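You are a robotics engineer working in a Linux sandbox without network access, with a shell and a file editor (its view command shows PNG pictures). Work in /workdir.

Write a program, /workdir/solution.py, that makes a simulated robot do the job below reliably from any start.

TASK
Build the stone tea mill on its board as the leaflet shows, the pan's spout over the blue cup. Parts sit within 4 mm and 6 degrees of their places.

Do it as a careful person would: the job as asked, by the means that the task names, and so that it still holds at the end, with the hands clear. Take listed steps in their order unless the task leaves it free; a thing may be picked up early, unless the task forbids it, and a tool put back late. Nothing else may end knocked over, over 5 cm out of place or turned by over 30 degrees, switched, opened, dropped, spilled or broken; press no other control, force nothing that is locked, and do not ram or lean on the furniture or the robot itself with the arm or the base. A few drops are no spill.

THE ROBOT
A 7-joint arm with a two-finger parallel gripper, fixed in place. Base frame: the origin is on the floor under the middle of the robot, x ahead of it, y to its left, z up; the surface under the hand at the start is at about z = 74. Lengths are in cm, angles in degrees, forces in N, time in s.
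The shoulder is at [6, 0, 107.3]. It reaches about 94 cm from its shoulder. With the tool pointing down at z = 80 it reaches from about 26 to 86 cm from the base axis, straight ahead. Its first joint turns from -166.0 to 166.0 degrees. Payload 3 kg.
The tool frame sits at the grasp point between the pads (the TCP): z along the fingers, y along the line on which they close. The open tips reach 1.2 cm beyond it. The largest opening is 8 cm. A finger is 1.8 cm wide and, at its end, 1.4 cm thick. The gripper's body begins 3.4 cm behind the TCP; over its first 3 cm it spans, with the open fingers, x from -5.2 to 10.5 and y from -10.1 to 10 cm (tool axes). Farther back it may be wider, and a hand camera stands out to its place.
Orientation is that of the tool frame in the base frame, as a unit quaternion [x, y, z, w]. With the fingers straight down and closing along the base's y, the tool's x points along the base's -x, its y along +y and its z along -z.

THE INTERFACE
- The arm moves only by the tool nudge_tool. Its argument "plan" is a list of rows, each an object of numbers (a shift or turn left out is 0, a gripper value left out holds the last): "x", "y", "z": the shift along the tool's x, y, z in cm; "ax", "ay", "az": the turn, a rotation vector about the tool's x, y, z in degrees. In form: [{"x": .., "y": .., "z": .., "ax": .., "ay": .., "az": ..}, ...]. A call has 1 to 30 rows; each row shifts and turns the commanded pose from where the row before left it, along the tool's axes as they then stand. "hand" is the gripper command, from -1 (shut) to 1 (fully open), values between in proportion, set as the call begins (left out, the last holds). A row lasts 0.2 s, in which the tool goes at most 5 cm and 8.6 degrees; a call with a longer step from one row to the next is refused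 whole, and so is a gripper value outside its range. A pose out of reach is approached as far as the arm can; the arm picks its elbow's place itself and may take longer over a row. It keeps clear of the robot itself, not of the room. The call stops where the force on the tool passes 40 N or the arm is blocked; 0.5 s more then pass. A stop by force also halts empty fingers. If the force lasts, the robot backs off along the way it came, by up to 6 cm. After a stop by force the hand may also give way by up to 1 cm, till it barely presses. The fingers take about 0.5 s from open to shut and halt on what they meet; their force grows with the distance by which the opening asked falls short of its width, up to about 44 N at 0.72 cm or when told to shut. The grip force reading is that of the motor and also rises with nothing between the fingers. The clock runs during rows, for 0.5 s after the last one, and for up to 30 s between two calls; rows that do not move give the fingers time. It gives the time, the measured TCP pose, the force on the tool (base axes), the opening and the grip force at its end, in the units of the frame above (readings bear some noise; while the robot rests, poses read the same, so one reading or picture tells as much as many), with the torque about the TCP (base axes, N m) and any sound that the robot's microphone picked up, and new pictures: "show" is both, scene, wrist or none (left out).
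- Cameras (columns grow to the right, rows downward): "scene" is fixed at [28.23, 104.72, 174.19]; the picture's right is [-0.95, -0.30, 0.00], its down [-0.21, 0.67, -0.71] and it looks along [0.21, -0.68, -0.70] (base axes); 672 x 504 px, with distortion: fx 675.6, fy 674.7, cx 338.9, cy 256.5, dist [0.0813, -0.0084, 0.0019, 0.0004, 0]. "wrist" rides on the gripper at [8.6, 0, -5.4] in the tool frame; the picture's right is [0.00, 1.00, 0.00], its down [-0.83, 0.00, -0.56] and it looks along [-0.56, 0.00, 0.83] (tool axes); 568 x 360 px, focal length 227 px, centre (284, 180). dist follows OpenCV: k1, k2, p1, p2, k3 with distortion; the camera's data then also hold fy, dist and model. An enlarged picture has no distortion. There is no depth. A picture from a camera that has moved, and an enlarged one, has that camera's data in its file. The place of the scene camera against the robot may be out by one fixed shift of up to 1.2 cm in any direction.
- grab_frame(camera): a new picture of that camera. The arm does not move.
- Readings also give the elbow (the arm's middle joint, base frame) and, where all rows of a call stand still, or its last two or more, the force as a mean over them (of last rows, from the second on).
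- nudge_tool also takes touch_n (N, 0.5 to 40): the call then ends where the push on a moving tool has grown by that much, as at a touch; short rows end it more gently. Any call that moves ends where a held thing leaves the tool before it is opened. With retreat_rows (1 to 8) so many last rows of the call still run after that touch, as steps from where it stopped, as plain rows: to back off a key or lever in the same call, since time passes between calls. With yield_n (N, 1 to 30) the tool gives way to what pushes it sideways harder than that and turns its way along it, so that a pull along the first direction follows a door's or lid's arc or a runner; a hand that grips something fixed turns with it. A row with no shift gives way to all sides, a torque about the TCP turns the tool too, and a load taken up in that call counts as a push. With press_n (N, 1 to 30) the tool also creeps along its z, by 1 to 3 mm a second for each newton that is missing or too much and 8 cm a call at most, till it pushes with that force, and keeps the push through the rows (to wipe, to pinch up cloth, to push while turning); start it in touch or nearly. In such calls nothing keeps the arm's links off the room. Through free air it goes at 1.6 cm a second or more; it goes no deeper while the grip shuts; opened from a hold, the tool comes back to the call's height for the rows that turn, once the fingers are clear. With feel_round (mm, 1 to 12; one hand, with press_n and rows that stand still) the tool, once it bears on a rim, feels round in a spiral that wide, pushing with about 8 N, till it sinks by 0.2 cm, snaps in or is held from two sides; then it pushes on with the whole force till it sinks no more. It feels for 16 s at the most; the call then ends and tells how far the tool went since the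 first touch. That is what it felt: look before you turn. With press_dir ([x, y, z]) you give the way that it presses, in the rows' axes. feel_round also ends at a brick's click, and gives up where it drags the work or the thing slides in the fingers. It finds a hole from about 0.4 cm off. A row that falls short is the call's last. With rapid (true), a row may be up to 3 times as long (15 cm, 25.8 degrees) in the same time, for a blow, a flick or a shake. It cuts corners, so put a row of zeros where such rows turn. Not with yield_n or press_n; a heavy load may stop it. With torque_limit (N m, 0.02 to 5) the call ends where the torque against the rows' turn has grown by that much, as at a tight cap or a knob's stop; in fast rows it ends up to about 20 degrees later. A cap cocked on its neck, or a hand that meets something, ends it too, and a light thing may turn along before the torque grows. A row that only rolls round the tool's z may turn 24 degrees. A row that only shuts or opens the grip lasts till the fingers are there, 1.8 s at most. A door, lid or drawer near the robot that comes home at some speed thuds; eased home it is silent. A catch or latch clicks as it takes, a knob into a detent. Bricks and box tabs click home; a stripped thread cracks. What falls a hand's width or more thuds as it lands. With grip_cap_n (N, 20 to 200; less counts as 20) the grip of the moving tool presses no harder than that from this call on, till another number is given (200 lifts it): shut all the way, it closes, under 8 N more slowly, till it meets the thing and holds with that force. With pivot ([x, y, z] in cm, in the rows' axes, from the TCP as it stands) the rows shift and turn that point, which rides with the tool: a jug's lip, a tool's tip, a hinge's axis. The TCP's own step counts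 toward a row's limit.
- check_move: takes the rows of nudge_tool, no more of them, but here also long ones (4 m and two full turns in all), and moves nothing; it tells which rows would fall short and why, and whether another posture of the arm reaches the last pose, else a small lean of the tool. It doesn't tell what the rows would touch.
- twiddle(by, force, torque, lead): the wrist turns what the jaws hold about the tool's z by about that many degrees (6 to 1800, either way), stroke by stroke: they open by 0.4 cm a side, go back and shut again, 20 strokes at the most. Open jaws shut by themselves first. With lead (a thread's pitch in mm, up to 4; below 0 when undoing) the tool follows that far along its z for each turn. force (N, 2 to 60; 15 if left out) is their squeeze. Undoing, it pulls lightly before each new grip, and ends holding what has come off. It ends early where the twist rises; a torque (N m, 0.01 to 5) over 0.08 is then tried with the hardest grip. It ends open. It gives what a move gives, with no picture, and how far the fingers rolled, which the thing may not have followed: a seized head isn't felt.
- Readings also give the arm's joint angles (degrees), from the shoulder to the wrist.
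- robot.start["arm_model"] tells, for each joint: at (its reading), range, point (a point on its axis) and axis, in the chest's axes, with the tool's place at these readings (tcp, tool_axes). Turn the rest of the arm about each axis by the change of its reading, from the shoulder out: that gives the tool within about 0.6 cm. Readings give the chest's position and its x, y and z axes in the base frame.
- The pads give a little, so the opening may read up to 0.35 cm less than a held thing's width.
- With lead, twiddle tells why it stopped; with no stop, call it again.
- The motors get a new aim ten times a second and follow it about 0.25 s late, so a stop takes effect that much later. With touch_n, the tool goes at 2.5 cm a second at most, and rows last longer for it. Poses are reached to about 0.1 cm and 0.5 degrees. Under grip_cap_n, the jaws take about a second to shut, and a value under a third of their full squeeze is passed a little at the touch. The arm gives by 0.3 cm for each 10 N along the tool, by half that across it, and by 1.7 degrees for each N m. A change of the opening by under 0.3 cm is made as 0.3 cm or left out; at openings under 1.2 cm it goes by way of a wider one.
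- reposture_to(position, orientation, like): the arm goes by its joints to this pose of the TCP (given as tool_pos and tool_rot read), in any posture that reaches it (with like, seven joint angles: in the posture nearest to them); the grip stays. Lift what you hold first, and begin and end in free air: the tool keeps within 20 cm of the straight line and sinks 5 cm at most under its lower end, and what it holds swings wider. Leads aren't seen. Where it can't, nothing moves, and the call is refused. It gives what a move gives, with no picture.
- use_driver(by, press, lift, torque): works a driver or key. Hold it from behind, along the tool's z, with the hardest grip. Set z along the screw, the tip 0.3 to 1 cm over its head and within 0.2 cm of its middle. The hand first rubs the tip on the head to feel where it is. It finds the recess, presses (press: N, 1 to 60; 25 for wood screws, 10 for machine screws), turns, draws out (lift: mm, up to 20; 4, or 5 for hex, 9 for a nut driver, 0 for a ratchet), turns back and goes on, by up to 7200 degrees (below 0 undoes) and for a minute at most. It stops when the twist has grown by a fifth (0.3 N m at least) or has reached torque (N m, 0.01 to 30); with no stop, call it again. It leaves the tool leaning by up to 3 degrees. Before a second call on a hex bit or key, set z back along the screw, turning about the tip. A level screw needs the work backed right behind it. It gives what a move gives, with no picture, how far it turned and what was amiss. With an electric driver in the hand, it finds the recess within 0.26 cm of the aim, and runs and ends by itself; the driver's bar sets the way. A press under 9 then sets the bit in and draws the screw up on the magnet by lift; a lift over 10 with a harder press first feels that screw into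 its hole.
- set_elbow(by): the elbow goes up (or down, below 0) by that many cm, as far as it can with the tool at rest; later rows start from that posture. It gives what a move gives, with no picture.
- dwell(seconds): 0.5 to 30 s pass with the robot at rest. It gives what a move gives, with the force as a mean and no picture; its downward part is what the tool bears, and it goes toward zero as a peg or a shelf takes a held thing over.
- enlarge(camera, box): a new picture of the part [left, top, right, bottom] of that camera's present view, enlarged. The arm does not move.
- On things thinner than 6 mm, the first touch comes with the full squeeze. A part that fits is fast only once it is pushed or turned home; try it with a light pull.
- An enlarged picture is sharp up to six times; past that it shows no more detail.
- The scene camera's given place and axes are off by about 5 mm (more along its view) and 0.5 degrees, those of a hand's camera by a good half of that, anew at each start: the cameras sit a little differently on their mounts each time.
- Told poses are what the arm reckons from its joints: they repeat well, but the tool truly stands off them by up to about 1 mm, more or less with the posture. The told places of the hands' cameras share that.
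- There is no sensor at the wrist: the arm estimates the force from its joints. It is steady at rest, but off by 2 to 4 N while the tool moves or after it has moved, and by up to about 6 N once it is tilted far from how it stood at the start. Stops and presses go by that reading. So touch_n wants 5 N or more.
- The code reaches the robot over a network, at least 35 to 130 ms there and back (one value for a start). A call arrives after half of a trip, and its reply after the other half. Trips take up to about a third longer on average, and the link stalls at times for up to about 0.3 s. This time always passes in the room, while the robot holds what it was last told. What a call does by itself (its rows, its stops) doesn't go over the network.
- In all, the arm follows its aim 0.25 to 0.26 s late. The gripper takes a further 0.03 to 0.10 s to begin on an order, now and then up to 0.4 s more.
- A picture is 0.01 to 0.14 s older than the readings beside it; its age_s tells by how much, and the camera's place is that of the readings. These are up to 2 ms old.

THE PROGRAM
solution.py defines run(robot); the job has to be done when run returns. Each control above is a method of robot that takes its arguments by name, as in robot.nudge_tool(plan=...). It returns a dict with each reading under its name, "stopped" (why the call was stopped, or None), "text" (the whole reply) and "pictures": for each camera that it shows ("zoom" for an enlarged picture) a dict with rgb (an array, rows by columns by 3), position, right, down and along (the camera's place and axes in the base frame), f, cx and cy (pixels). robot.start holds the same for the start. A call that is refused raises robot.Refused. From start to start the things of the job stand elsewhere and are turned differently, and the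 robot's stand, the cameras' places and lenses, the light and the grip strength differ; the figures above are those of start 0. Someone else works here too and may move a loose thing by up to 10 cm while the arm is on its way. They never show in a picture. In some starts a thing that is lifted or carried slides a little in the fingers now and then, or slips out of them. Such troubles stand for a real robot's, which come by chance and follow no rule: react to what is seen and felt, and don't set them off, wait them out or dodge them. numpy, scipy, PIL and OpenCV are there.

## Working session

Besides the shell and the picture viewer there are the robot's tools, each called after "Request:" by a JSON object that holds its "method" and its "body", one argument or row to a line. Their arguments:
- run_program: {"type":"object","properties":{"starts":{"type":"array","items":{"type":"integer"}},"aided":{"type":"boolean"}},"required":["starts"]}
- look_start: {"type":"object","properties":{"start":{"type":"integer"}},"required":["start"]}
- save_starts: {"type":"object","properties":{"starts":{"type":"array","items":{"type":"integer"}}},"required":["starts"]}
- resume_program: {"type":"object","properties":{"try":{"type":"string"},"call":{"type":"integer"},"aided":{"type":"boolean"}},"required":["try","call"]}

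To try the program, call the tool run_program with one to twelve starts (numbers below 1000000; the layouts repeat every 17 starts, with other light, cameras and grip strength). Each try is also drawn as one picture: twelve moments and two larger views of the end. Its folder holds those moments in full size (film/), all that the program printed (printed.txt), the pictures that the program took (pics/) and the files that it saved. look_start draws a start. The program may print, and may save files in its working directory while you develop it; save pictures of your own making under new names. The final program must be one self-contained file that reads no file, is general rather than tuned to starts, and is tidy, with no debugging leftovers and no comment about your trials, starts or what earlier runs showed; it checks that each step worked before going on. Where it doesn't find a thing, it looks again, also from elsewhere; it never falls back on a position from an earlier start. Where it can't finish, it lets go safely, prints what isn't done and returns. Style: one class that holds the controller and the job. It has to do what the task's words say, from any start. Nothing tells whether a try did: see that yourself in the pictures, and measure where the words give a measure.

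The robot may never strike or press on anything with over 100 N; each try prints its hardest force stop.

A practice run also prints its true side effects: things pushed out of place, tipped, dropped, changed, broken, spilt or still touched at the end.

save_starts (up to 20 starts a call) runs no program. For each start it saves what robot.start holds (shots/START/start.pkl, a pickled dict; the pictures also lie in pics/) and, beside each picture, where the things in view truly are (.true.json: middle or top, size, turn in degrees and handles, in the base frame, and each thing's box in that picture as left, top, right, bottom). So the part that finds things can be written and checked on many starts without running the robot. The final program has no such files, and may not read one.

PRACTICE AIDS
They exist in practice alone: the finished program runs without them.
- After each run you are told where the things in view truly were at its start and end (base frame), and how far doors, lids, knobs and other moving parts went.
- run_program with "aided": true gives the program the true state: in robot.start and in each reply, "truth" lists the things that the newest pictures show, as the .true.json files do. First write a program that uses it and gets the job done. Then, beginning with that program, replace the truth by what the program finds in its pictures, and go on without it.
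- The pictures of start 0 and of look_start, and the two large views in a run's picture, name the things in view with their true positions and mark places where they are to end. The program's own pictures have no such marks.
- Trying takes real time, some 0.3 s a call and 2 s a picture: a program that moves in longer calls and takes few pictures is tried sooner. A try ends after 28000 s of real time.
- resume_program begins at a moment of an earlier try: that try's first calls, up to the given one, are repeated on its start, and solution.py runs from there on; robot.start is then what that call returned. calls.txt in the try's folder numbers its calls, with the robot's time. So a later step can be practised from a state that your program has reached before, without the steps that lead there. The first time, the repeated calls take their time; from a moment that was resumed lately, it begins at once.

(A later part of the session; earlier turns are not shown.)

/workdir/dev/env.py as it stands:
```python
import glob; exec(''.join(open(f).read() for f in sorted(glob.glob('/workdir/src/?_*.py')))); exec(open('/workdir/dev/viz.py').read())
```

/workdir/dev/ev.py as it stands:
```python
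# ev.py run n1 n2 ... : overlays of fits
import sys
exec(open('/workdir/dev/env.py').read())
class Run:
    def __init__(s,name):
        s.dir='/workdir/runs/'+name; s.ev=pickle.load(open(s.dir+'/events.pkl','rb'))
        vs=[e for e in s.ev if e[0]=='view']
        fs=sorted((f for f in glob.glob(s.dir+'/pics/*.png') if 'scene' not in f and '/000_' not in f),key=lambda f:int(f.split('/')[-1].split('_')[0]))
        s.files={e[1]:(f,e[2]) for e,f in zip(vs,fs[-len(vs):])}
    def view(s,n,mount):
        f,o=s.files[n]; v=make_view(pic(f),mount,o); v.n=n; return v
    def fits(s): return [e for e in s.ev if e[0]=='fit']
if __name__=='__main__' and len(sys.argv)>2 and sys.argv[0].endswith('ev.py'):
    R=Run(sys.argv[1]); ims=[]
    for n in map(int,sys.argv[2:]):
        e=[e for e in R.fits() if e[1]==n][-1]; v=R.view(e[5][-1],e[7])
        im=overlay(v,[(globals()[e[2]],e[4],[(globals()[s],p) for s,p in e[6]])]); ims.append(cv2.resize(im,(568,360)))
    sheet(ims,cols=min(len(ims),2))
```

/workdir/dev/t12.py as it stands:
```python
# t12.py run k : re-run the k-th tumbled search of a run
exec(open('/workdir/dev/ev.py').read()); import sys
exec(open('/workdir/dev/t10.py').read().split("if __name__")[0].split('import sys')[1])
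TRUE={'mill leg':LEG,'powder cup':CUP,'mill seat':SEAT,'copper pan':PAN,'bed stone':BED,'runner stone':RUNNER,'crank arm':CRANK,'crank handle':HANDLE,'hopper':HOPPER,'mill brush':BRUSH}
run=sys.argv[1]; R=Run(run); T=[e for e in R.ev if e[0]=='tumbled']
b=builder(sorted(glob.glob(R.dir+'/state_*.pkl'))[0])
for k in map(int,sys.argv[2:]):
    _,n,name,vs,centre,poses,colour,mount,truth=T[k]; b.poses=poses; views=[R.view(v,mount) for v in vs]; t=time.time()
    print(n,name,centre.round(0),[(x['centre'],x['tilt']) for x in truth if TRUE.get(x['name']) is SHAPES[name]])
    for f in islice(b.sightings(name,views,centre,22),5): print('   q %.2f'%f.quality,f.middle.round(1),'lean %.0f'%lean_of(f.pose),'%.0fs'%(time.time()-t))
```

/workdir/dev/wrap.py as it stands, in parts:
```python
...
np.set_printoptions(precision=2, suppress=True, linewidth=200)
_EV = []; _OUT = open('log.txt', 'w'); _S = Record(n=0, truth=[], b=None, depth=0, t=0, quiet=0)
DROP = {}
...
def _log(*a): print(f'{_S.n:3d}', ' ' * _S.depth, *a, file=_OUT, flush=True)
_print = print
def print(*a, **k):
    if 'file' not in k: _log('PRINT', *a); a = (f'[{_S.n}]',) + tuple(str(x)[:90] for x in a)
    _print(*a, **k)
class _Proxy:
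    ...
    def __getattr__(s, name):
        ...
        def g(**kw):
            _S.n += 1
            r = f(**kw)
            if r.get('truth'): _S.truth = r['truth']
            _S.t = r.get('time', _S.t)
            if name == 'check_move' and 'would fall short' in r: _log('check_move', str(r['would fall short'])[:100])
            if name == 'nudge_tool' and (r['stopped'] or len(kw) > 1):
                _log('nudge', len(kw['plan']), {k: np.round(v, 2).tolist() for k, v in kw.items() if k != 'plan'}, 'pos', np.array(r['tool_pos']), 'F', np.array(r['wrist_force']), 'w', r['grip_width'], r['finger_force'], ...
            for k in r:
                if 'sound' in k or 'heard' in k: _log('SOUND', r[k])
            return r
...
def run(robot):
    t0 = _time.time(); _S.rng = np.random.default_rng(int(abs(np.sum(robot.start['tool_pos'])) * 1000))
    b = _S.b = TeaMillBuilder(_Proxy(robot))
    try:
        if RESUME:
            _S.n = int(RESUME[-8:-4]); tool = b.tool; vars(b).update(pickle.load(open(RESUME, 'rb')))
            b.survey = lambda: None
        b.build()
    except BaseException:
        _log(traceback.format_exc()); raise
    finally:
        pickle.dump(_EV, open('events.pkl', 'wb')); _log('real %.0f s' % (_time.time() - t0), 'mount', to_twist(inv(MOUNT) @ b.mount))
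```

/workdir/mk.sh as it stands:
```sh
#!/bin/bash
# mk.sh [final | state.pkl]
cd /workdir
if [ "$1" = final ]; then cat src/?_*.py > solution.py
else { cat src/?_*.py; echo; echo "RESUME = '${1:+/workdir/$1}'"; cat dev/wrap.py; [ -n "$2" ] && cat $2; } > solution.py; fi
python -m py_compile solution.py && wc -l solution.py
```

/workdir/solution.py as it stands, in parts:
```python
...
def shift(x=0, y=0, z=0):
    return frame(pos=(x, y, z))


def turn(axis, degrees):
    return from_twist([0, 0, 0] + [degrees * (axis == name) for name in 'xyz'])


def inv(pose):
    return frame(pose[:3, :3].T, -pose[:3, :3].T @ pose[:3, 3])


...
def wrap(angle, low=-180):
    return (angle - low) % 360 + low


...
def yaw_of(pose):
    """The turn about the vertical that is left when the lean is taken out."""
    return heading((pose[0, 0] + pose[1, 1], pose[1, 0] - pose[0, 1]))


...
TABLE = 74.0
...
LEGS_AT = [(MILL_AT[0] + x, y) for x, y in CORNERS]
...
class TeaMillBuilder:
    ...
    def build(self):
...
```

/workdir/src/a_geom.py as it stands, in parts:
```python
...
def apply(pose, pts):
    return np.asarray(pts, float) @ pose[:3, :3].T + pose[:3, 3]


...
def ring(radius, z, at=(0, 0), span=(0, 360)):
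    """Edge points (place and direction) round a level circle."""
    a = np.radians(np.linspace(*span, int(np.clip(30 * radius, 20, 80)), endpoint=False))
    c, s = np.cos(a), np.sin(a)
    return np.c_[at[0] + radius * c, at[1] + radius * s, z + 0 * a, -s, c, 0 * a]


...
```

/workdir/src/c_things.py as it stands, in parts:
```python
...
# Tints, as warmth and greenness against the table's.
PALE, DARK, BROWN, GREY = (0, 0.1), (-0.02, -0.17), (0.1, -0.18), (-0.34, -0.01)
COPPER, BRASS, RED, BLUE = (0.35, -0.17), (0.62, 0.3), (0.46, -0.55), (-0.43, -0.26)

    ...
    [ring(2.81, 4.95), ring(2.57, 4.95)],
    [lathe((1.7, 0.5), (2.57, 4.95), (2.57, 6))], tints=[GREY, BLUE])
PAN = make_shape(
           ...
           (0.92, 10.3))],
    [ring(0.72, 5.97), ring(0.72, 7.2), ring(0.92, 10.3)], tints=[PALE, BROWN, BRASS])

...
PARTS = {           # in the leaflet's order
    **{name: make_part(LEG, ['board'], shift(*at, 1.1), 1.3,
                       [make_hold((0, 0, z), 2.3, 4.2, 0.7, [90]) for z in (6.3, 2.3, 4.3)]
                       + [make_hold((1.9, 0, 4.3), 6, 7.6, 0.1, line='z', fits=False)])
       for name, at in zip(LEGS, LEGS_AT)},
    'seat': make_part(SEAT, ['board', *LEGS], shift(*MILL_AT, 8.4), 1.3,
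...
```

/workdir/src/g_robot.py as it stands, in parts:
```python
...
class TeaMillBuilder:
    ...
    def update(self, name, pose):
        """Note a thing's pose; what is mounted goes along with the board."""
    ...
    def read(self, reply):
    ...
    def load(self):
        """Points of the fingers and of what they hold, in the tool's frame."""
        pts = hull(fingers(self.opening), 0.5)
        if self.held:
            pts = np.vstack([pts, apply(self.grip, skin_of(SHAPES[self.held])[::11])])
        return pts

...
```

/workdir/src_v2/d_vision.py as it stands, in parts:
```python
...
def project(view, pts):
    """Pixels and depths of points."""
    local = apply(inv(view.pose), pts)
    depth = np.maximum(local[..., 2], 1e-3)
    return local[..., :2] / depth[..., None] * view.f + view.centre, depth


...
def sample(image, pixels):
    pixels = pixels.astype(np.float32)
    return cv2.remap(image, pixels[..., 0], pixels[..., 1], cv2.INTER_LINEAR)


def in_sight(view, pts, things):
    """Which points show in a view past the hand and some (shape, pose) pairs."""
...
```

View /workdir/m.png

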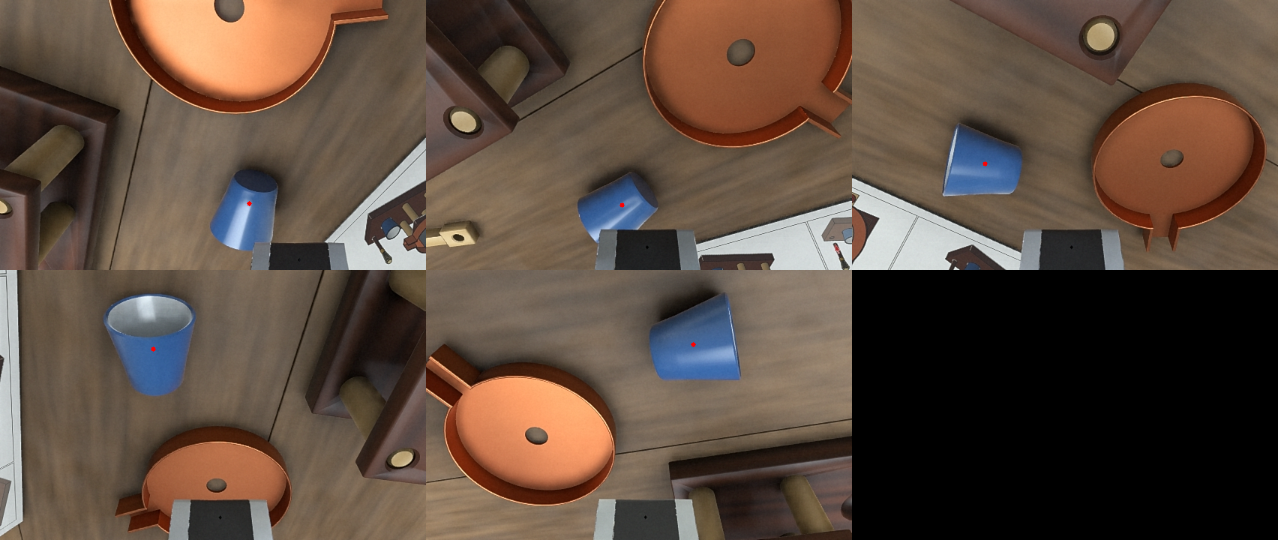

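```bash
cd /workdir && cat > /tmp/p.py <<'EOF'
exec(open('/workdir/dev/ev.py').read())
np.set_printoptions(precision=2)
for run in ['017_start14','017_start1','017_start7','017_start6']:
    R=Run(run); F=[e for e in R.fits() if len(e[5])>6]
    n=[e for e in F if e[2]=='HOPPER'][0][1]; F=[e for e in F if e[1]==n]
    views=[R.view(k,F[0][7]) for k in F[0][5]]; colour=pickle.load(open(sorted(glob.glob(R.dir+'/state_*'))[0],'rb'))['colour']
    for e in F:
        if e[2] not in('BRUSH','CUP','HANDLE','HOPPER'): continue
        sh=globals()[e[2]]; others=[(globals()[s],p) for s,p in e[6]]; out=[]
        for z in {'BRUSH':(2.5,4.5,6.6,8,9.3),'CUP':(2,4),'HANDLE':(3,),'HOPPER':(1.8,3)}[e[2]]:
            r=np.interp(z,sh.solid[0].z,sh.solid[0].r); pts=apply(e[4],ring(r,z)[:,:3]); c=[]
            for v in views[1::2]:
                s=in_sight(v,pts,others+[(sh,e[4])])
                if s.any(): c.append(sample(v.colour,project(v,pts[s])[0][None])[0][:,1:]-colour)
            if c: out.append((z,np.median(np.vstack(c),0).round(2).tolist()))
        print(run,e[2],[(z,[round(x,2) for x in c]) for z,c in out])
EOF
python /tmp/p.py
```

```text
017_start14 BRUSH [(2.5, [-0.01, -0.14]), (4.5, [0.05, -0.13]), (6.6, [0.32, 0.15]), (8, [-0.04, 0.1]), (9.3, [-0.05, 0.11])]
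017_start14 HOPPER [(1.8, [-0.07, 0.05]), (3, [0.0, 0.09])]
017_start14 HANDLE [(3, [0.26, -0.35])]
017_start14 CUP [(2, [-0.26, -0.28]), (4, [-0.42, -0.25])]
017_start1 BRUSH [(2.5, [0.01, -0.18]), (4.5, [0.06, -0.15]), (6.6, [0.45, 0.19]), (8, [-0.02, 0.07]), (9.3, [-0.03, 0.09])]
017_start1 HOPPER [(1.8, [-0.11, 0.03]), (3, [-0.02, 0.06])]
017_start1 HANDLE [(3, [0.19, -0.29])]
017_start1 CUP [(2, [-0.14, -0.28]), (4, [-0.24, -0.28])]
017_start7 BRUSH [(2.5, [-0.0, -0.16]), (4.5, [0.05, -0.14]), (6.6, [0.4, 0.19]), (8, [-0.04, 0.08]), (9.3, [-0.05, 0.09])]
017_start7 HOPPER [(1.8, [-0.1, 0.05]), (3, [-0.0, 0.09])]
017_start7 HANDLE [(3, [0.26, -0.35])]
017_start7 CUP [(2, [-0.17, -0.3]), (4, [-0.41, -0.25])]
017_start6 BRUSH [(2.5, [0.0, -0.17]), (4.5, [0.05, -0.15]), (6.6, [0.38, 0.15]), (8, [-0.04, 0.07]), (9.3, [-0.05, 0.08])]
017_start6 HOPPER [(1.8, [-0.1, 0.03]), (3, [-0.01, 0.07])]
017_start6 HANDLE [(3, [0.21, -0.32])]
017_start6 CUP [(2, [-0.17, -0.3]), (4, [-0.37, -0.26])]
```

```bash
cd /workdir && python - <<'EOF'
C='src/c_things.py'; s=open(C).read()
s=s.replace('''PALE, DARK, BROWN, GREY = (0, 0.1), (-0.02, -0.17), (0.1, -0.18), (-0.34, -0.01)
COPPER, BRASS, RED, BLUE = (0.35, -0.17), (0.62, 0.3), (0.46, -0.55), (-0.43, -0.26)''','''PALE, DARK, GREY, COPPER = (0, 0.1), (-0.02, -0.17), (-0.34, -0.01), (0.35, -0.17)
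BRASS, RED, BLUE, SHADED_BLUE = (0.45, 0.2), (0.46, -0.55), (-0.78, -0.04), (-0.4, -0.25)''')
s=s.replace('[GREY, BLUE]','[GREY, BLUE, SHADED_BLUE]').replace('PALE, BROWN, BRASS]','PALE, DARK, BRASS]')
open(C,'w').write(s)
EOF
python dev/t12.py 017_start4 0 6; cat > dev/inj_a.py <<'EOF'

_run = run
def run(robot):
    rng = np.random.default_rng(int(abs(np.sum(robot.start['tool_pos'])) * 1000) + 1)
    DROP.update({name: 0.45 for name in PARTS})
    _run(robot)
EOF
./mk.sh
```

```text
230 cup [23. 45. 81.] [([30.3, 63.1, 76.3], 80)]
   q 0.53 [30.4 63.1 76.4] lean 82 4s
   q 0.53 [30.4 63.1 76.3] lean 82 4s
   q 0.53 [30.4 63.1 76.4] lean 82 4s
   q 0.40 [30.5 62.9 76.6] lean 78 4s
   q 0.30 [30.9 62.5 76.4] lean 106 4s
293 cup [24. 63. 75.] [([30.3, 63.1, 76.3], 80)]
   q 0.53 [30.4 63.1 76.4] lean 80 4s
   q 0.53 [30.4 63.1 76.4] lean 80 5s
   q 0.51 [30.4 63.1 76.4] lean 82 5s
   q 0.51 [30.4 63.1 76.4] lean 82 5s
1617 solution.py
```

Request:
{"method": "run_program", "body": {
  "starts": [3,4,14,16,0,2,5,8],
  "aided": true
}}

```text
start 3: the program crashed; ended at 34 s after 65 calls; force stops 0; side effects: none; picture: runs/018_start3/film.png
truly, at the start (base frame, cm): mill leg middle [31.1, 21.9, 78.3], turned -165.0 degrees; mill leg middle [33.9, 17.7, 78.3], turned -22.0 degrees; mill leg middle [53.7, 32.7, 78.3], turned 24.0 degrees; mill leg middle [20.9, 30.1, 78.3], turned -132.0 degrees; powder cup middle [5.8, 72.0, 76.5], turned 67.0 degrees; mill seat middle [6.9, 53.5, 75.8], turned 128.0 degrees; copper pan middle [22.6, 62.8, 75.1], turned 153.0 degrees; bed stone middle [-7.4, 64.7, 76.9], turned 63.0 degrees; runner stone middle [47.6, 24.4, 76.1], turned -132.0 degrees; crank arm middle [62.2, 39.5, 74.6], turned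 -17.0 degrees; crank handle middle [44.4, 6.6, 76.8], turned -86.0 degrees; hopper middle [61.3, 20.8, 75.8], turned 39.0 degrees; mill brush middle [52.6, 7.0, 79.7], turned -43.0 degrees; peg rack middle [45.2, 13.7, 75.0], turned -43.0 degrees
truly, at the end (base frame, cm): mill leg middle [31.1, 21.9, 78.3], turned -165.0 degrees; mill leg middle [33.9, 17.7, 78.3], turned -22.0 degrees; mill leg middle [53.7, 32.7, 78.3], turned 24.0 degrees; mill leg middle [20.9, 30.1, 78.3], turned -132.0 degrees; powder cup middle [5.8, 72.0, 76.5], turned 67.0 degrees; mill seat middle [6.9, 53.5, 75.8], turned 128.0 degrees; copper pan middle [22.6, 62.8, 75.1], turned 153.0 degrees; bed stone middle [-7.4, 64.7, 76.9], turned 63.0 degrees; crank arm middle [62.2, 39.5, 74.6], turned -17.0 degrees; crank handle middle [44.4, 6.6, 76.8], turned -86.0 degrees; hopper middle [61.3, 20.8, 75.8], turned 39.0 degrees; mill brush middle [52.6, 7.0, 79.7], turned -43.0 degrees
Traceback (most recent call last):
  File "solution.py", line 1613, in run
    b.build()
    ~~~~~~~^^
  File "solution.py", line 1513, in build
    self.survey()
    ~~~~~~~~~~~^^
  File "solution.py", line 1586, in g
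    try: return f(s, *a, **k)
                ~^^^^^^^^^^^^
  File "solution.py", line 1194, in survey
    if self.find_upright('board', views, centre, 45 + abs(swing)):
       ~~~~~~~~~~~~~~~~~^^^^^^^^^^^^^^^^^^^^^^^^^^^^^^^^^^^^^^^^^
  File "solution.py", line 1145, in find_upright
    for found in search(shape, guesses, views, self.colour, slack, self.others(name))[:1]:
                 ~~~~~~^^^^^^^^^^^^^^^^^^^^^^^^^^^^^^^^^^^^^^^^^^^^^^^^^^^^^^^^^^^^^^
  File "solution.py", line 1578, in search
    _log('search', _NAMES[id(shape)], *(['none'] if f is None else ['q %.2f tint %.2f merit %.2f' % (f.quality, f.tint, f.merit), apply(f.pose, shape.middle), 'yaw %.0f lean %.0f' % (yaw_of(f.pose), lean_of(f.pose)), _against_truth(shape, f.pose)]), '%.0fs' % (_time.time() - t))
                                                                                                                ^^^^^^
AttributeError: 'types.SimpleNamespace' object has no attribute 'tint'

start 4: the program crashed; ended at 35 s after 65 calls; force stops 0; side effects: none; picture: runs/018_start4/film.png
truly, at the start (base frame, cm): mill leg middle [34.2, 60.8, 78.3], turned 148.0 degrees; mill leg middle [33.8, 51.0, 78.3], turned 56.0 degrees; mill leg middle [54.4, 45.0, 78.3], turned 136.0 degrees; mill leg middle [42.4, 52.4, 78.3], turned -171.0 degrees; powder cup middle [-6.7, 78.7, 76.5], turned 142.0 degrees; mill seat middle [0.8, 59.0, 75.8], turned -31.0 degrees; copper pan middle [16.3, 69.7, 75.1], turned 75.0 degrees; bed stone middle [-12.9, 68.2, 76.9], turned -132.0 degrees; runner stone middle [42.0, 31.1, 76.1], turned -110.0 degrees; crank arm middle [40.1, 47.2, 74.6], turned 114.0 degrees; crank handle middle [49.8, 38.1, 76.8], turned -51.0 degrees; hopper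 middle [62.0, 44.6, 75.8], turned 133.0 degrees; mill brush middle [45.8, 11.7, 79.7], turned -49.0 degrees; peg rack middle [39.2, 19.2, 75.0], turned -49.0 degrees; mill board middle [23.5, 43.7, 75.2], turned -45.0 degrees
truly, at the end (base frame, cm): mill leg middle [34.2, 60.8, 78.3], turned 148.0 degrees; mill leg middle [33.8, 51.0, 78.3], turned 56.0 degrees; mill leg middle [54.4, 45.0, 78.3], turned 136.0 degrees; mill leg middle [42.4, 52.4, 78.3], turned -171.0 degrees; powder cup middle [-6.7, 78.7, 76.5], turned 142.0 degrees; mill seat middle [0.8, 59.0, 75.8], turned -31.0 degrees; copper pan middle [16.3, 69.7, 75.1], turned 75.0 degrees; bed stone middle [-12.9, 68.2, 76.9], turned -132.0 degrees; runner stone middle [42.0, 31.1, 76.1], turned -110.0 degrees; crank arm middle [40.1, 47.2, 74.6], turned 114.0 degrees; crank handle middle [49.8, 38.1, 76.8], turned -51.0 degrees; hopper middle [62.0, 44.6, 75.8], turned 133.0 degrees; mill brush middle [45.8, 11.7, 79.7], turned -49.0 degrees
Traceback (most recent call last):
  File "solution.py", line 1613, in run
    b.build()
    ~~~~~~~^^
  File "solution.py", line 1513, in build
    self.survey()
    ~~~~~~~~~~~^^
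  File "solution.py", line 1586, in g
    try: return f(s, *a, **k)
                ~^^^^^^^^^^^^
  File "solution.py", line 1194, in survey
    if self.find_upright('board', views, centre, 45 + abs(swing)):
       ~~~~~~~~~~~~~~~~~^^^^^^^^^^^^^^^^^^^^^^^^^^^^^^^^^^^^^^^^^
  File "solution.py", line 1145, in find_upright
    for found in search(shape, guesses, views, self.colour, slack, self.others(name))[:1]:
                 ~~~~~~^^^^^^^^^^^^^^^^^^^^^^^^^^^^^^^^^^^^^^^^^^^^^^^^^^^^^^^^^^^^^^
  File "solution.py", line 1578, in search
    _log('search', _NAMES[id(shape)], *(['none'] if f is None else ['q %.2f tint %.2f merit %.2f' % (f.quality, f.tint, f.merit), apply(f.pose, shape.middle), 'yaw %.0f lean %.0f' % (yaw_of(f.pose), lean_of(f.pose)), _against_truth(shape, f.pose)]), '%.0fs' % (_time.time() - t))
                                                                                                                ^^^^^^
AttributeError: 'types.SimpleNamespace' object has no attribute 'tint'

start 14: the program crashed; ended at 34 s after 65 calls; force stops 0; side effects: none; picture: runs/018_start14/film.png
truly, at the start (base frame, cm): mill leg middle [55.4, 31.8, 78.3], turned 152.0 degrees; mill leg middle [29.4, 24.5, 78.3], turned 155.0 degrees; mill leg middle [25.9, 54.0, 78.3], turned 7.0 degrees; mill leg middle [14.4, 30.1, 78.3], turned -172.0 degrees; powder cup middle [0.0, 51.9, 76.5], turned -119.0 degrees; mill seat middle [-9.4, 60.5, 75.8], turned 139.0 degrees; copper pan middle [12.7, 66.7, 75.1], turned 77.0 degrees; bed stone middle [-17.1, 76.7, 76.9], turned -50.0 degrees; runner stone middle [39.1, 29.6, 76.1], turned 77.0 degrees; crank arm middle [46.4, 42.9, 74.6], turned 150.0 degrees; crank handle middle [23.7, 21.9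, 76.8], turned -83.0 degrees; hopper middle [52.0, 24.0, 75.8], turned -123.0 degrees; mill brush middle [44.8, 4.1, 79.7], turned -55.0 degrees; mill board middle [20.0, 40.1, 75.2], turned -45.0 degrees; leaflet middle [50.8, 61.4, 87.3], turned -44.0 degrees; peg rack middle [39.1, 12.3, 75.0], turned -55.0 degrees
truly, at the end (base frame, cm): mill leg middle [55.4, 31.8, 78.3], turned 152.0 degrees; mill leg middle [29.4, 24.5, 78.3], turned 155.0 degrees; mill leg middle [25.9, 54.0, 78.3], turned 7.0 degrees; mill leg middle [14.4, 30.1, 78.3], turned -172.0 degrees; powder cup middle [0.0, 51.9, 76.5], turned -119.0 degrees; mill seat middle [-9.4, 60.5, 75.8], turned 139.0 degrees; copper pan middle [12.7, 66.7, 75.1], turned 77.0 degrees; bed stone middle [-17.1, 76.7, 76.9], turned -50.0 degrees; runner stone middle [39.1, 29.6, 76.1], turned 77.0 degrees; crank arm middle [46.4, 42.9, 74.6], turned 150.0 degrees; crank handle middle [23.7, 21.9, 76.8], turned -83.0 degrees; hopper middle [52.0, 24.0, 75.8], turned -123.0 degrees; mill brush middle [44.8, 4.1, 79.7], turned -55.0 degrees
Traceback (most recent call last):
  File "solution.py", line 1613, in run
    b.build()
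    ~~~~~~~^^
  File "solution.py", line 1513, in build
    self.survey()
    ~~~~~~~~~~~^^
  File "solution.py", line 1586, in g
    try: return f(s, *a, **k)
                ~^^^^^^^^^^^^
  File "solution.py", line 1194, in survey
    if self.find_upright('board', views, centre, 45 + abs(swing)):
       ~~~~~~~~~~~~~~~~~^^^^^^^^^^^^^^^^^^^^^^^^^^^^^^^^^^^^^^^^^
  File "solution.py", line 1145, in find_upright
    for found in search(shape, guesses, views, self.colour, slack, self.others(name))[:1]:
                 ~~~~~~^^^^^^^^^^^^^^^^^^^^^^^^^^^^^^^^^^^^^^^^^^^^^^^^^^^^^^^^^^^^^^
  File "solution.py", line 1578, in search
    _log('search', _NAMES[id(shape)], *(['none'] if f is None else ['q %.2f tint %.2f merit %.2f' % (f.quality, f.tint, f.merit), apply(f.pose, shape.middle), 'yaw %.0f lean %.0f' % (yaw_of(f.pose), lean_of(f.pose)), _against_truth(shape, f.pose)]), '%.0fs' % (_time.time() - t))
                                                                                                                ^^^^^^
AttributeError: 'types.SimpleNamespace' object has no attribute 'tint'

start 16: the program crashed; ended at 39 s after 65 calls; force stops 0; side effects: none; picture: runs/018_start16/film.png
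truly, at the start (base frame, cm): mill leg middle [67.2, -1.5, 78.3], turned -130.0 degrees; mill leg middle [52.6, -2.8, 78.3], turned 94.0 degrees; mill leg middle [52.4, -18.8, 78.3], turned -152.0 degrees; mill leg middle [63.6, 5.4, 78.3], turned -178.0 degrees; powder cup middle [68.6, 55.9, 76.5], turned 89.0 degrees; mill seat middle [48.4, 40.4, 75.8], turned -85.0 degrees; copper pan middle [66.2, 40.4, 75.1], turned 45.0 degrees; bed stone middle [55.0, 65.4, 76.9], turned 64.0 degrees; runner stone middle [62.8, -17.9, 76.1], turned -89.0 degrees; crank arm middle [40.6, 10.5, 74.6], turned -102.0 degrees; crank handle middle [70.2, 7.0, 76.8], turned -167.0 degrees; hopper middle [72.6, -14.0, 75.8], turned 165.0 degrees; mill brush middle [46.0, -24.0, 79.7], turned -90.0 degrees; peg rack middle [46.0, -14.0, 75.0], turned -90.0 degrees
truly, at the end (base frame, cm): mill leg middle [67.2, -1.5, 78.3], turned -130.0 degrees; mill leg middle [52.6, -2.8, 78.3], turned 94.0 degrees; mill leg middle [63.6, 5.4, 78.3], turned -178.0 degrees; powder cup middle [68.6, 55.9, 76.5], turned 89.0 degrees; mill seat middle [48.4, 40.4, 75.8], turned -85.0 degrees; copper pan middle [66.2, 40.4, 75.1], turned 45.0 degrees; bed stone middle [55.0, 65.4, 76.9], turned 64.0 degrees; runner stone middle [62.8, -17.9, 76.1], turned -89.0 degrees; crank handle middle [70.2, 7.0, 76.8], turned -167.0 degrees; hopper middle [72.6, -14.0, 75.8], turned 165.0 degrees
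Traceback (most recent call last):
  File "solution.py", line 1613, in run
    b.build()
    ~~~~~~~^^
  File "solution.py", line 1513, in build
    self.survey()
    ~~~~~~~~~~~^^
  File "solution.py", line 1586, in g
    try: return f(s, *a, **k)
                ~^^^^^^^^^^^^
  File "solution.py", line 1194, in survey
    if self.find_upright('board', views, centre, 45 + abs(swing)):
       ~~~~~~~~~~~~~~~~~^^^^^^^^^^^^^^^^^^^^^^^^^^^^^^^^^^^^^^^^^
  File "solution.py", line 1145, in find_upright
    for found in search(shape, guesses, views, self.colour, slack, self.others(name))[:1]:
                 ~~~~~~^^^^^^^^^^^^^^^^^^^^^^^^^^^^^^^^^^^^^^^^^^^^^^^^^^^^^^^^^^^^^^
  File "solution.py", line 1578, in search
    _log('search', _NAMES[id(shape)], *(['none'] if f is None else ['q %.2f tint %.2f merit %.2f' % (f.quality, f.tint, f.merit), apply(f.pose, shape.middle), 'yaw %.0f lean %.0f' % (yaw_of(f.pose), lean_of(f.pose)), _against_truth(shape, f.pose)]), '%.0fs' % (_time.time() - t))
                                                                                                                ^^^^^^
AttributeError: 'types.SimpleNamespace' object has no attribute 'tint'

start 0: the program crashed; ended at 39 s after 65 calls; force stops 0; side effects: none; picture: runs/018_start0/film.png
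truly, at the start (base frame, cm): mill leg middle [74.0, -3.8, 78.3], turned -165.0 degrees; mill leg middle [59.1, -2.2, 78.3], turned 147.0 degrees; mill leg middle [45.2, 5.1, 78.3], turned -104.0 degrees; mill leg middle [49.3, -1.2, 78.3], turned -112.0 degrees; powder cup middle [70.8, 28.2, 76.5], turned -42.0 degrees; mill seat middle [51.3, 37.9, 75.8], turned -20.0 degrees; copper pan middle [70.0, 42.1, 75.1], turned -9.0 degrees; bed stone middle [52.4, 53.1, 76.9], turned -114.0 degrees; runner stone middle [73.9, 5.9, 76.1], turned -18.0 degrees; crank arm middle [76.2, -13.1, 74.6], turned -57.0 degrees; crank handle middle [46.8, -9.8, 76.8], turned 1.0 degrees; hopper middle [63.9, -9.4, 75.8], turned 20.0 degrees; mill brush middle [53.6, -29.3, 79.7], turned -90.0 degrees; peg rack middle [53.6, -19.3, 75.0], turned -90.0 degrees
truly, at the end (base frame, cm): powder cup middle [70.8, 28.2, 76.5], turned -42.0 degrees; mill seat middle [51.3, 37.9, 75.8], turned -20.0 degrees; copper pan middle [70.0, 42.1, 75.1], turned -9.0 degrees; bed stone middle [52.4, 53.1, 76.9], turned -114.0 degrees; runner stone middle [73.9, 5.9, 76.1], turned -18.0 degrees; mill brush middle [53.6, -29.3, 79.7], turned -90.0 degrees
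Traceback (most recent call last):
  File "solution.py", line 1613, in run
    b.build()
    ~~~~~~~^^
  File "solution.py", line 1513, in build
    self.survey()
    ~~~~~~~~~~~^^
  File "solution.py", line 1586, in g
    try: return f(s, *a, **k)
                ~^^^^^^^^^^^^
  File "solution.py", line 1194, in survey
    if self.find_upright('board', views, centre, 45 + abs(swing)):
       ~~~~~~~~~~~~~~~~~^^^^^^^^^^^^^^^^^^^^^^^^^^^^^^^^^^^^^^^^^
  File "solution.py", line 1145, in find_upright
    for found in search(shape, guesses, views, self.colour, slack, self.others(name))[:1]:
                 ~~~~~~^^^^^^^^^^^^^^^^^^^^^^^^^^^^^^^^^^^^^^^^^^^^^^^^^^^^^^^^^^^^^^
  File "solution.py", line 1578, in search
    _log('search', _NAMES[id(shape)], *(['none'] if f is None else ['q %.2f tint %.2f merit %.2f' % (f.quality, f.tint, f.merit), apply(f.pose, shape.middle), 'yaw %.0f lean %.0f' % (yaw_of(f.pose), lean_of(f.pose)), _against_truth(shape, f.pose)]), '%.0fs' % (_time.time() - t))
                                                                                                                ^^^^^^
AttributeError: 'types.SimpleNamespace' object has no attribute 'tint'

start 2: the program crashed; ended at 34 s after 65 calls; force stops 0; side effects: none; picture: runs/018_start2/film.png
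truly, at the start (base frame, cm): mill leg middle [44.8, 38.9, 78.3], turned -95.0 degrees; mill leg middle [54.3, 42.4, 78.3], turned 67.0 degrees; mill leg middle [48.8, 68.0, 78.3], turned 108.0 degrees; mill leg middle [57.5, 56.2, 78.3], turned 75.0 degrees; powder cup middle [-19.8, 66.9, 76.5], turned 56.0 degrees; mill seat middle [2.3, 48.3, 75.8], turned -1.0 degrees; copper pan middle [-1.7, 65.3, 75.1], turned 92.0 degrees; bed stone middle [-17.7, 48.4, 76.9], turned -158.0 degrees; runner stone middle [47.0, 58.6, 76.1], turned -82.0 degrees; crank arm middle [34.0, 64.1, 74.6], turned 32.0 degrees; crank handle middle [49.0, 73.0, 76.8], turned 50.0 degrees; hopper middle [29.0, 72.1, 75.8], turned 173.0 degrees; mill brush middle [64.0, 46.0, 79.7], turned 0.0 degrees; mill board middle [25.7, 52.5, 75.2], turned 0.0 degrees; peg rack middle [54.0, 46.0, 75.0], turned 0.0 degrees
truly, at the end (base frame, cm): mill leg middle [44.8, 38.9, 78.3], turned -95.0 degrees; mill leg middle [54.3, 42.4, 78.3], turned 67.0 degrees; mill leg middle [48.8, 68.0, 78.3], turned 108.0 degrees; mill leg middle [57.5, 56.2, 78.3], turned 75.0 degrees; powder cup middle [-19.8, 66.9, 76.5], turned 56.0 degrees; mill seat middle [2.3, 48.3, 75.8], turned -1.0 degrees; copper pan middle [-1.7, 65.3, 75.1], turned 92.0 degrees; bed stone middle [-17.7, 48.4, 76.9], turned -158.0 degrees; runner stone middle [47.0, 58.6, 76.1], turned -82.0 degrees; crank arm middle [34.0, 64.1, 74.6], turned 32.0 degrees; crank handle middle [49.0, 73.0, 76.8], turned 50.0 degrees; hopper middle [29.0, 72.1, 75.8], turned 173.0 degrees; mill brush middle [64.0, 46.0, 79.7], turned 0.0 degrees
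Traceback (most recent call last):
  File "solution.py", line 1613, in run
    b.build()
    ~~~~~~~^^
  File "solution.py", line 1513, in build
    self.survey()
    ~~~~~~~~~~~^^
  File "solution.py", line 1586, in g
    try: return f(s, *a, **k)
                ~^^^^^^^^^^^^
  File "solution.py", line 1194, in survey
    if self.find_upright('board', views, centre, 45 + abs(swing)):
       ~~~~~~~~~~~~~~~~~^^^^^^^^^^^^^^^^^^^^^^^^^^^^^^^^^^^^^^^^^
  File "solution.py", line 1145, in find_upright
    for found in search(shape, guesses, views, self.colour, slack, self.others(name))[:1]:
                 ~~~~~~^^^^^^^^^^^^^^^^^^^^^^^^^^^^^^^^^^^^^^^^^^^^^^^^^^^^^^^^^^^^^^
  File "solution.py", line 1578, in search
    _log('search', _NAMES[id(shape)], *(['none'] if f is None else ['q %.2f tint %.2f merit %.2f' % (f.quality, f.tint, f.merit), apply(f.pose, shape.middle), 'yaw %.0f lean %.0f' % (yaw_of(f.pose), lean_of(f.pose)), _against_truth(shape, f.pose)]), '%.0fs' % (_time.time() - t))
                                                                                                                ^^^^^^
AttributeError: 'types.SimpleNamespace' object has no attribute 'tint'

start 5: the program crashed; ended at 37 s after 65 calls; force stops 0; side effects: none; picture: runs/018_start5/film.png
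truly, at the start (base frame, cm): mill leg middle [49.0, 26.8, 78.3], turned 64.0 degrees; mill leg middle [32.9, 55.7, 78.3], turned -136.0 degrees; mill leg middle [54.5, 33.3, 78.3], turned 10.0 degrees; mill leg middle [42.3, 7.7, 78.3], turned 108.0 degrees; powder cup middle [1.8, 82.9, 76.5], turned -173.0 degrees; mill seat middle [5.2, 52.8, 75.8], turned -36.0 degrees; copper pan middle [18.2, 68.0, 75.1], turned 110.0 degrees; bed stone middle [-2.7, 63.2, 76.9], turned 51.0 degrees; runner stone middle [67.2, 32.6, 76.1], turned -74.0 degrees; crank arm middle [50.4, 42.0, 74.6], turned 80.0 degrees; crank handle middle [34.6, 15.7, 76.8], turned -45.0 degrees; hopper middle [57.1, 22.5, 75.8], turned 100.0 degrees; mill brush middle [52.9, 6.9, 79.7], turned -45.0 degrees; peg rack middle [45.8, 13.9, 75.0], turned -45.0 degrees; mill board middle [27.0, 40.1, 75.2], turned -45.0 degrees
truly, at the end (base frame, cm): mill leg middle [49.0, 26.8, 78.3], turned 64.0 degrees; mill leg middle [32.9, 55.7, 78.3], turned -136.0 degrees; mill leg middle [54.5, 33.3, 78.3], turned 10.0 degrees; mill leg middle [42.3, 7.7, 78.3], turned 108.0 degrees; powder cup middle [1.8, 82.9, 76.5], turned -173.0 degrees; mill seat middle [5.2, 52.8, 75.8], turned -36.0 degrees; copper pan middle [18.2, 68.0, 75.1], turned 110.0 degrees; bed stone middle [-2.7, 63.2, 76.9], turned 51.0 degrees; runner stone middle [67.2, 32.6, 76.1], turned -74.0 degrees; crank arm middle [50.4, 42.0, 74.6], turned 80.0 degrees; crank handle middle [34.6, 15.7, 76.8], turned -45.0 degrees; hopper middle [57.1, 22.5, 75.8], turned 100.0 degrees; mill brush middle [52.9, 6.9, 79.7], turned -45.0 degrees
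Traceback (most recent call last):
  File "solution.py", line 1613, in run
    b.build()
    ~~~~~~~^^
  File "solution.py", line 1513, in build
    self.survey()
    ~~~~~~~~~~~^^
  File "solution.py", line 1586, in g
    try: return f(s, *a, **k)
                ~^^^^^^^^^^^^
  File "solution.py", line 1194, in survey
    if self.find_upright('board', views, centre, 45 + abs(swing)):
       ~~~~~~~~~~~~~~~~~^^^^^^^^^^^^^^^^^^^^^^^^^^^^^^^^^^^^^^^^^
  File "solution.py", line 1145, in find_upright
    for found in search(shape, guesses, views, self.colour, slack, self.others(name))[:1]:
                 ~~~~~~^^^^^^^^^^^^^^^^^^^^^^^^^^^^^^^^^^^^^^^^^^^^^^^^^^^^^^^^^^^^^^
  File "solution.py", line 1578, in search
    _log('search', _NAMES[id(shape)], *(['none'] if f is None else ['q %.2f tint %.2f merit %.2f' % (f.quality, f.tint, f.merit), apply(f.pose, shape.middle), 'yaw %.0f lean %.0f' % (yaw_of(f.pose), lean_of(f.pose)), _against_truth(shape, f.pose)]), '%.0fs' % (_time.time() - t))
                                                                                                                ^^^^^^
AttributeError: 'types.SimpleNamespace' object has no attribute 'tint'

start 8: the program crashed; ended at 36 s after 65 calls; force stops 0; side effects: none; picture: runs/018_start8/film.png
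truly, at the start (base frame, cm): mill leg middle [41.0, 56.4, 78.3], turned 166.0 degrees; mill leg middle [58.6, 36.1, 78.3], turned -74.0 degrees; mill leg middle [16.5, 43.0, 78.3], turned 67.0 degrees; mill leg middle [68.6, 41.0, 78.3], turned -43.0 degrees; powder cup middle [6.4, 82.7, 76.5], turned 171.0 degrees; mill seat middle [11.3, 55.2, 75.8], turned -43.0 degrees; copper pan middle [23.4, 69.7, 75.1], turned 75.0 degrees; bed stone middle [1.4, 66.4, 76.9], turned 64.0 degrees; runner stone middle [48.1, 34.5, 76.1], turned 47.0 degrees; crank arm middle [60.3, 44.2, 74.6], turned -88.0 degrees; crank handle middle [49.1, 47.1, 76.8], turned -111.0 degrees; hopper middle [57.7, 22.7, 75.8], turned 153.0 degrees; mill brush middle [58.5, 9.7, 79.7], turned -48.0 degrees; mill board middle [30.6, 43.7, 75.2], turned -45.0 degrees; leaflet middle [54.4, 73.7, 87.3], turned -38.0 degrees
truly, at the end (base frame, cm): mill leg middle [58.6, 36.1, 78.3], turned -74.0 degrees; mill leg middle [16.5, 43.0, 78.3], turned 67.0 degrees; mill leg middle [68.6, 41.0, 78.3], turned -43.0 degrees; powder cup middle [6.4, 82.7, 76.5], turned 171.0 degrees; mill seat middle [11.3, 55.2, 75.8], turned -43.0 degrees; copper pan middle [23.4, 69.7, 75.1], turned 75.0 degrees; bed stone middle [1.4, 66.4, 76.9], turned 64.0 degrees; runner stone middle [48.1, 34.5, 76.1], turned 47.0 degrees; crank arm middle [60.3, 44.2, 74.6], turned -88.0 degrees; crank handle middle [49.1, 47.1, 76.8], turned -111.0 degrees; hopper middle [57.7, 22.7, 75.8], turned 153.0 degrees; mill brush middle [58.5, 9.7, 79.7], turned -48.0 degrees
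Traceback (most recent call last):
  File "solution.py", line 1613, in run
    b.build()
    ~~~~~~~^^
  File "solution.py", line 1513, in build
    self.survey()
    ~~~~~~~~~~~^^
  File "solution.py", line 1586, in g
    try: return f(s, *a, **k)
                ~^^^^^^^^^^^^
  File "solution.py", line 1194, in survey
    if self.find_upright('board', views, centre, 45 + abs(swing)):
       ~~~~~~~~~~~~~~~~~^^^^^^^^^^^^^^^^^^^^^^^^^^^^^^^^^^^^^^^^^
  File "solution.py", line 1145, in find_upright
    for found in search(shape, guesses, views, self.colour, slack, self.others(name))[:1]:
                 ~~~~~~^^^^^^^^^^^^^^^^^^^^^^^^^^^^^^^^^^^^^^^^^^^^^^^^^^^^^^^^^^^^^^
  File "solution.py", line 1578, in search
    _log('search', _NAMES[id(shape)], *(['none'] if f is None else ['q %.2f tint %.2f merit %.2f' % (f.quality, f.tint, f.merit), apply(f.pose, shape.middle), 'yaw %.0f lean %.0f' % (yaw_of(f.pose), lean_of(f.pose)), _against_truth(shape, f.pose)]), '%.0fs' % (_time.time() - t))
                                                                                                                ^^^^^^
AttributeError: 'types.SimpleNamespace' object has no attribute 'tint'
```

```bash
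cd /workdir && python - <<'EOF'
W='dev/wrap.py'; s=open(W).read()
s=s.replace("'q %.2f tint %.2f merit %.2f' % (f.quality, f.tint, f.merit)","'q %.2f merit %.2f' % (f.quality, f.merit)")
s=s.replace("        _log(traceback.format_exc()); raise\n","        _log(traceback.format_exc()); _print('CRASH', traceback.format_exc()[-300:])\n")
open(W,'w').write(s)
EOF
./mk.sh; python -m pyflakes solution.py 2>/dev/null | head; rm -rf runs/018_*
```

```text
1617 solution.py
```

Request:
{"method": "run_program", "body": {
  "starts": [3],
  "aided": true
}}

```text
start 3: the program ran to its end; ended at 645 s after 567 calls; force stops 0; side effects: none; picture: runs/019_start3/film.png
truly, at the start (base frame, cm): mill leg middle [31.1, 21.9, 78.3], turned -165.0 degrees; mill leg middle [33.9, 17.7, 78.3], turned -22.0 degrees; mill leg middle [53.7, 32.7, 78.3], turned 24.0 degrees; mill leg middle [20.9, 30.1, 78.3], turned -132.0 degrees; powder cup middle [5.8, 72.0, 76.5], turned 67.0 degrees; mill seat middle [6.9, 53.5, 75.8], turned 128.0 degrees; copper pan middle [22.6, 62.8, 75.1], turned 153.0 degrees; bed stone middle [-7.4, 64.7, 76.9], turned 63.0 degrees; runner stone middle [47.6, 24.4, 76.1], turned -132.0 degrees; crank arm middle [62.2, 39.5, 74.6], turned -17.0 degrees; crank handle middle [44.4, 6.6, 76.8], turned -86.0 degrees; hopper middle [61.3, 20.8, 75.8], turned 39.0 degrees; mill brush middle [52.6, 7.0, 79.7], turned -43.0 degrees; peg rack middle [45.2, 13.7, 75.0], turned -43.0 degrees
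truly, at the end (base frame, cm): mill leg middle [32.2, 40.6, 79.4], turned 180.0 degrees; mill leg middle [26.6, 46.4, 79.4], turned 11.0 degrees; mill leg middle [20.8, 40.7, 79.4], turned 143.0 degrees; mill leg middle [26.5, 35.0, 79.4], turned -130.0 degrees; powder cup middle [34.2, 33.1, 77.4], turned 68.0 degrees; mill seat middle [26.6, 40.7, 84.2], turned 135.0 degrees; copper pan middle [27.7, 39.6, 84.9], turned -44.0 degrees; bed stone middle [26.6, 40.6, 87.0], turned -3.0 degrees; runner stone middle [26.7, 40.7, 89.5], turned -135.0 degrees; crank arm middle [22.7, 36.7, 89.3], turned -134.0 degrees; crank handle middle [21.3, 35.2, 91.4], turned -70.0 degrees; hopper middle [26.8, 40.7, 92.2], turned 85.0 degrees; mill brush middle [40.5, 32.5, 80.0], turned 32.0 degrees; mill board middle [30.6, 36.6, 75.2], turned -45.0 degrees; leaflet middle [50.2, 67.2, 87.3], turned -45.0 degrees; peg rack middle [45.2, 13.7, 75.0], turned -43.0 degrees
[199] cup: it slipped out of the fingers
[260] pan: the pan is not where it was
[328] bed stone: it slipped out of the fingers
[419] crank arm: it slipped out of the fingers
[565] The tea mill is built.
```

```bash
cd /workdir; ls runs/019_start3 | grep -v state_; tail -3 runs/019_start3/calls.txt | cut -c1-300; ls runs/019_start3/film; ls runs/019_start3/pics | tail -4; grep -E "PRINT|search|review|mounted|hold" runs/019_start3/log.txt | awk '$1>150' | cut -c1-170
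```

```text
calls.txt
events.pkl
film
film.png
log.txt
pics
printed.txt
solution.py
565 638.2 s enlarge
566 640.3 s check_move
567 645.2 s nudge_tool
00_0s.png
01_20s.png
02_46s.png
03_98s.png
04_127s.png
05_165s.png
06_220s.png
07_273s.png
08_353s.png
09_437s.png
10_542s.png
11_645s.png
608_wrist.json
608_wrist.png
609_zoom.json
609_zoom.png
152    hold (0, 0, 6.3) polar [34. 58. 80. 16. -0. -0.]
175    hold (0, 0, 3) polar [89. 53. 77.  8.  0.  0.]
198    hold (0, 0, 4.3) polar [ 90.  72.  78.  40.   0. -20.]
199  PRINT cup: it slipped out of the fingers
199  review [ 5.71 72.04 79.5 ] t=215
219    search CUP q 0.73 merit 0.60 [ 5.08 72.14 76.5 ] yaw -76 lean 0 | vs truth [ 0.08  0.04 -0.  ] tilt 0 4s
231    search CUP q 0.78 merit 0.64 [ 5.07 72.14 76.5 ] yaw -173 lean 0 | vs truth [ 0.07  0.04 -0.  ] tilt 0 2s
231   mounted 5 lost []
240    hold (0, 0, 4.3) polar [ 91.  72.  78.  24.   0. -20.]
260  PRINT pan: the pan is not where it was
260  review [22.69 62.87 75.05] t=286
280    search PAN q 0.69 merit 0.40 [13.27 59.87 74.96] yaw 151 lean 0 | vs truth [-0.03  0.07 -0.14] yaw 0.2 tilt 0 8s
292    search PAN q 0.69 merit 0.44 [13.28 59.9  74.92] yaw 151 lean 0 | vs truth [-0.02  0.1  -0.18] yaw 0.2 tilt 0 5s
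292   mounted 6 lost []
301    hold (0, 6.68, 2.05) polar [ 84.  66.  76. 117.  -0.  -0.]
324    hold (0, 0, 4.75) polar [102.  66.  79.  30.   0.  -0.]
328  PRINT bed stone: it slipped out of the fingers
328  review [ 4.34 60.6  78.88] t=372
348    search BED q 0.82 merit 0.58 [-0.64 62.96 76.88] yaw 164 lean 0 | vs truth [ 0.06  0.06 -0.02] tilt 0 2s
360    search BED q 0.84 merit 0.66 [-0.65 62.95 76.85] yaw -7 lean 0 | vs truth [ 0.05  0.05 -0.05] tilt 0 2s
360   mounted 7 lost []
369    hold (0, 0, 4.75) polar [96. 63. 79. 64. -0.  0.]
395    hold (0, 2.8, 3.9) polar [28. 50. 78. 49. -0. -0.]
418    hold (0, 0, 1.5) polar [ 34.  70.  76. 130.   0. -10.]
419  PRINT crank arm: it slipped out of the fingers
419  review [62.11 39.52 77.59] t=470
440    search CRANK q 0.80 merit 0.60 [61.76 38.94 74.55] yaw 154 lean 2 | vs truth [ 0.06  0.04 -0.05] yaw -0.5 tilt 0 4s
452    search CRANK q 0.87 merit 0.70 [61.74 38.92 74.55] yaw 155 lean 1 | vs truth [ 0.04  0.02 -0.05] yaw -0.3 tilt 0 3s
452   mounted 9 lost []
461    hold (0, 0, 1.5) polar [ 33.  69.  75. 122.  -0.   0.]
484    hold (0, 0, 3.8) polar [10. 39. 78. 40. -0.  0.]
507    hold (0, 0, 3.1) polar [21. 59. 77. 29. -0. -0.]
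531    hold (0, 0, 7.3) polar [ 9. 47. 82. 32.  0.  0.]
545   review [28.48 38.71 74.  ] t=621
565    mounted 13 lost []
565  PRINT The tea mill is built.
```

```bash
cd /workdir && python - <<'EOF'
W='dev/wrap.py'; s=open(W).read()
s=s.replace("            if r.get('truth'): _S.truth = r['truth']\n","""            if r.get('truth'):
                _S.truth = r['truth']
                for t in r['truth']: _S.seen[t['name'], tuple(np.round(np.array(t['centre']) / 3)) if t['name'] == 'mill leg' else 0] = (_S.n, t)
""").replace("quiet=0)","quiet=0, seen={})")
s=s.replace("def run(robot):","""def _verdict():
    T = [t for n, t in _S.seen.values() if n > _S.n - 25]; B = [t for t in T if t['name'] == 'mill board']
    if not B: return
    B = shift(*B[0]['centre'][:2], TABLE) @ turn('z', B[0]['yaw']); out = []
    W = {'powder cup': (5.05, 0, 3.4), 'mill seat': (-5.75, 0, 10.2), 'copper pan': (-4.25, 0, 10.85), 'bed stone': (-5.75, 0, 13.05), 'runner stone': (-5.75, 0, 15.5), 'crank arm': (-5.75, -5.45, 15.4), 'crank handle': (-5.75, -7.42, 17.6), 'hopper': (-5.75, 0, 18.2), 'mill brush': (9.95, 4.2, 6.05)}
    for t in T:
        p = apply(inv(B), t['centre'])
        if t['name'] == 'mill leg': e = min(np.linalg.norm(p - (*a, 5.4)) for a in LEGS_AT)
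        elif t['name'] in W: e = np.linalg.norm(p - W[t['name']])
        else: continue
        y = wrap(t['yaw'] - yaw_of(B) + 90 * (t['name'] != 'copper pan')) if t['name'] in ('copper pan', 'runner stone', 'crank arm') else 0
        out.append((t['name'].split()[-1 if 'mill' in t['name'] or 'crank' in t['name'] else 0], round(e, 2), round(y), t['tilt']))
    _log('VERDICT', len(out), 'max %.2f' % max(o[1] for o in out), [f'{n} {e} y{y} t{t}' for n, e, y, t in out if e > 0.25 or abs(y) > 2 or t > 2])
def run(robot):""").replace("        b.build()\n","        b.build(); _verdict()\n")
open(W,'w').write(s)
EOF
cat > dev/sum.sh <<'EOF'
#!/bin/bash
# sum.sh NNN : one-line-ish summaries
for d in /workdir/runs/$1_start*; do echo "== $(basename $d)"; grep -hE "PRINT|VERDICT|INJECT|bottom at|Error|real " $d/log.txt | cut -c1-${2:-170}; done
EOF
chmod +x dev/sum.sh; ./mk.sh; python - <<'EOF'
import pickle
src=open('/workdir/solution.py').read().replace("open('log.txt', 'w')","__import__('sys').stdout"); exec(src)
ev=pickle.load(open('/workdir/runs/019_start3/events.pkl','rb'))
for e in ev:
    if e[0]=='fit' and e[1]>545:
        for t in e[-1]: _S.seen[t['name'], tuple(np.round(np.array(t['centre']) / 3)) if t['name'] == 'mill leg' else 0] = (1, t)
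_verdict()
EOF
```

```text
1632 solution.py
  0  VERDICT 13 max 0.30 ['handle 0.3 y0 t2', 'hopper 0.27 y0 t0']
```

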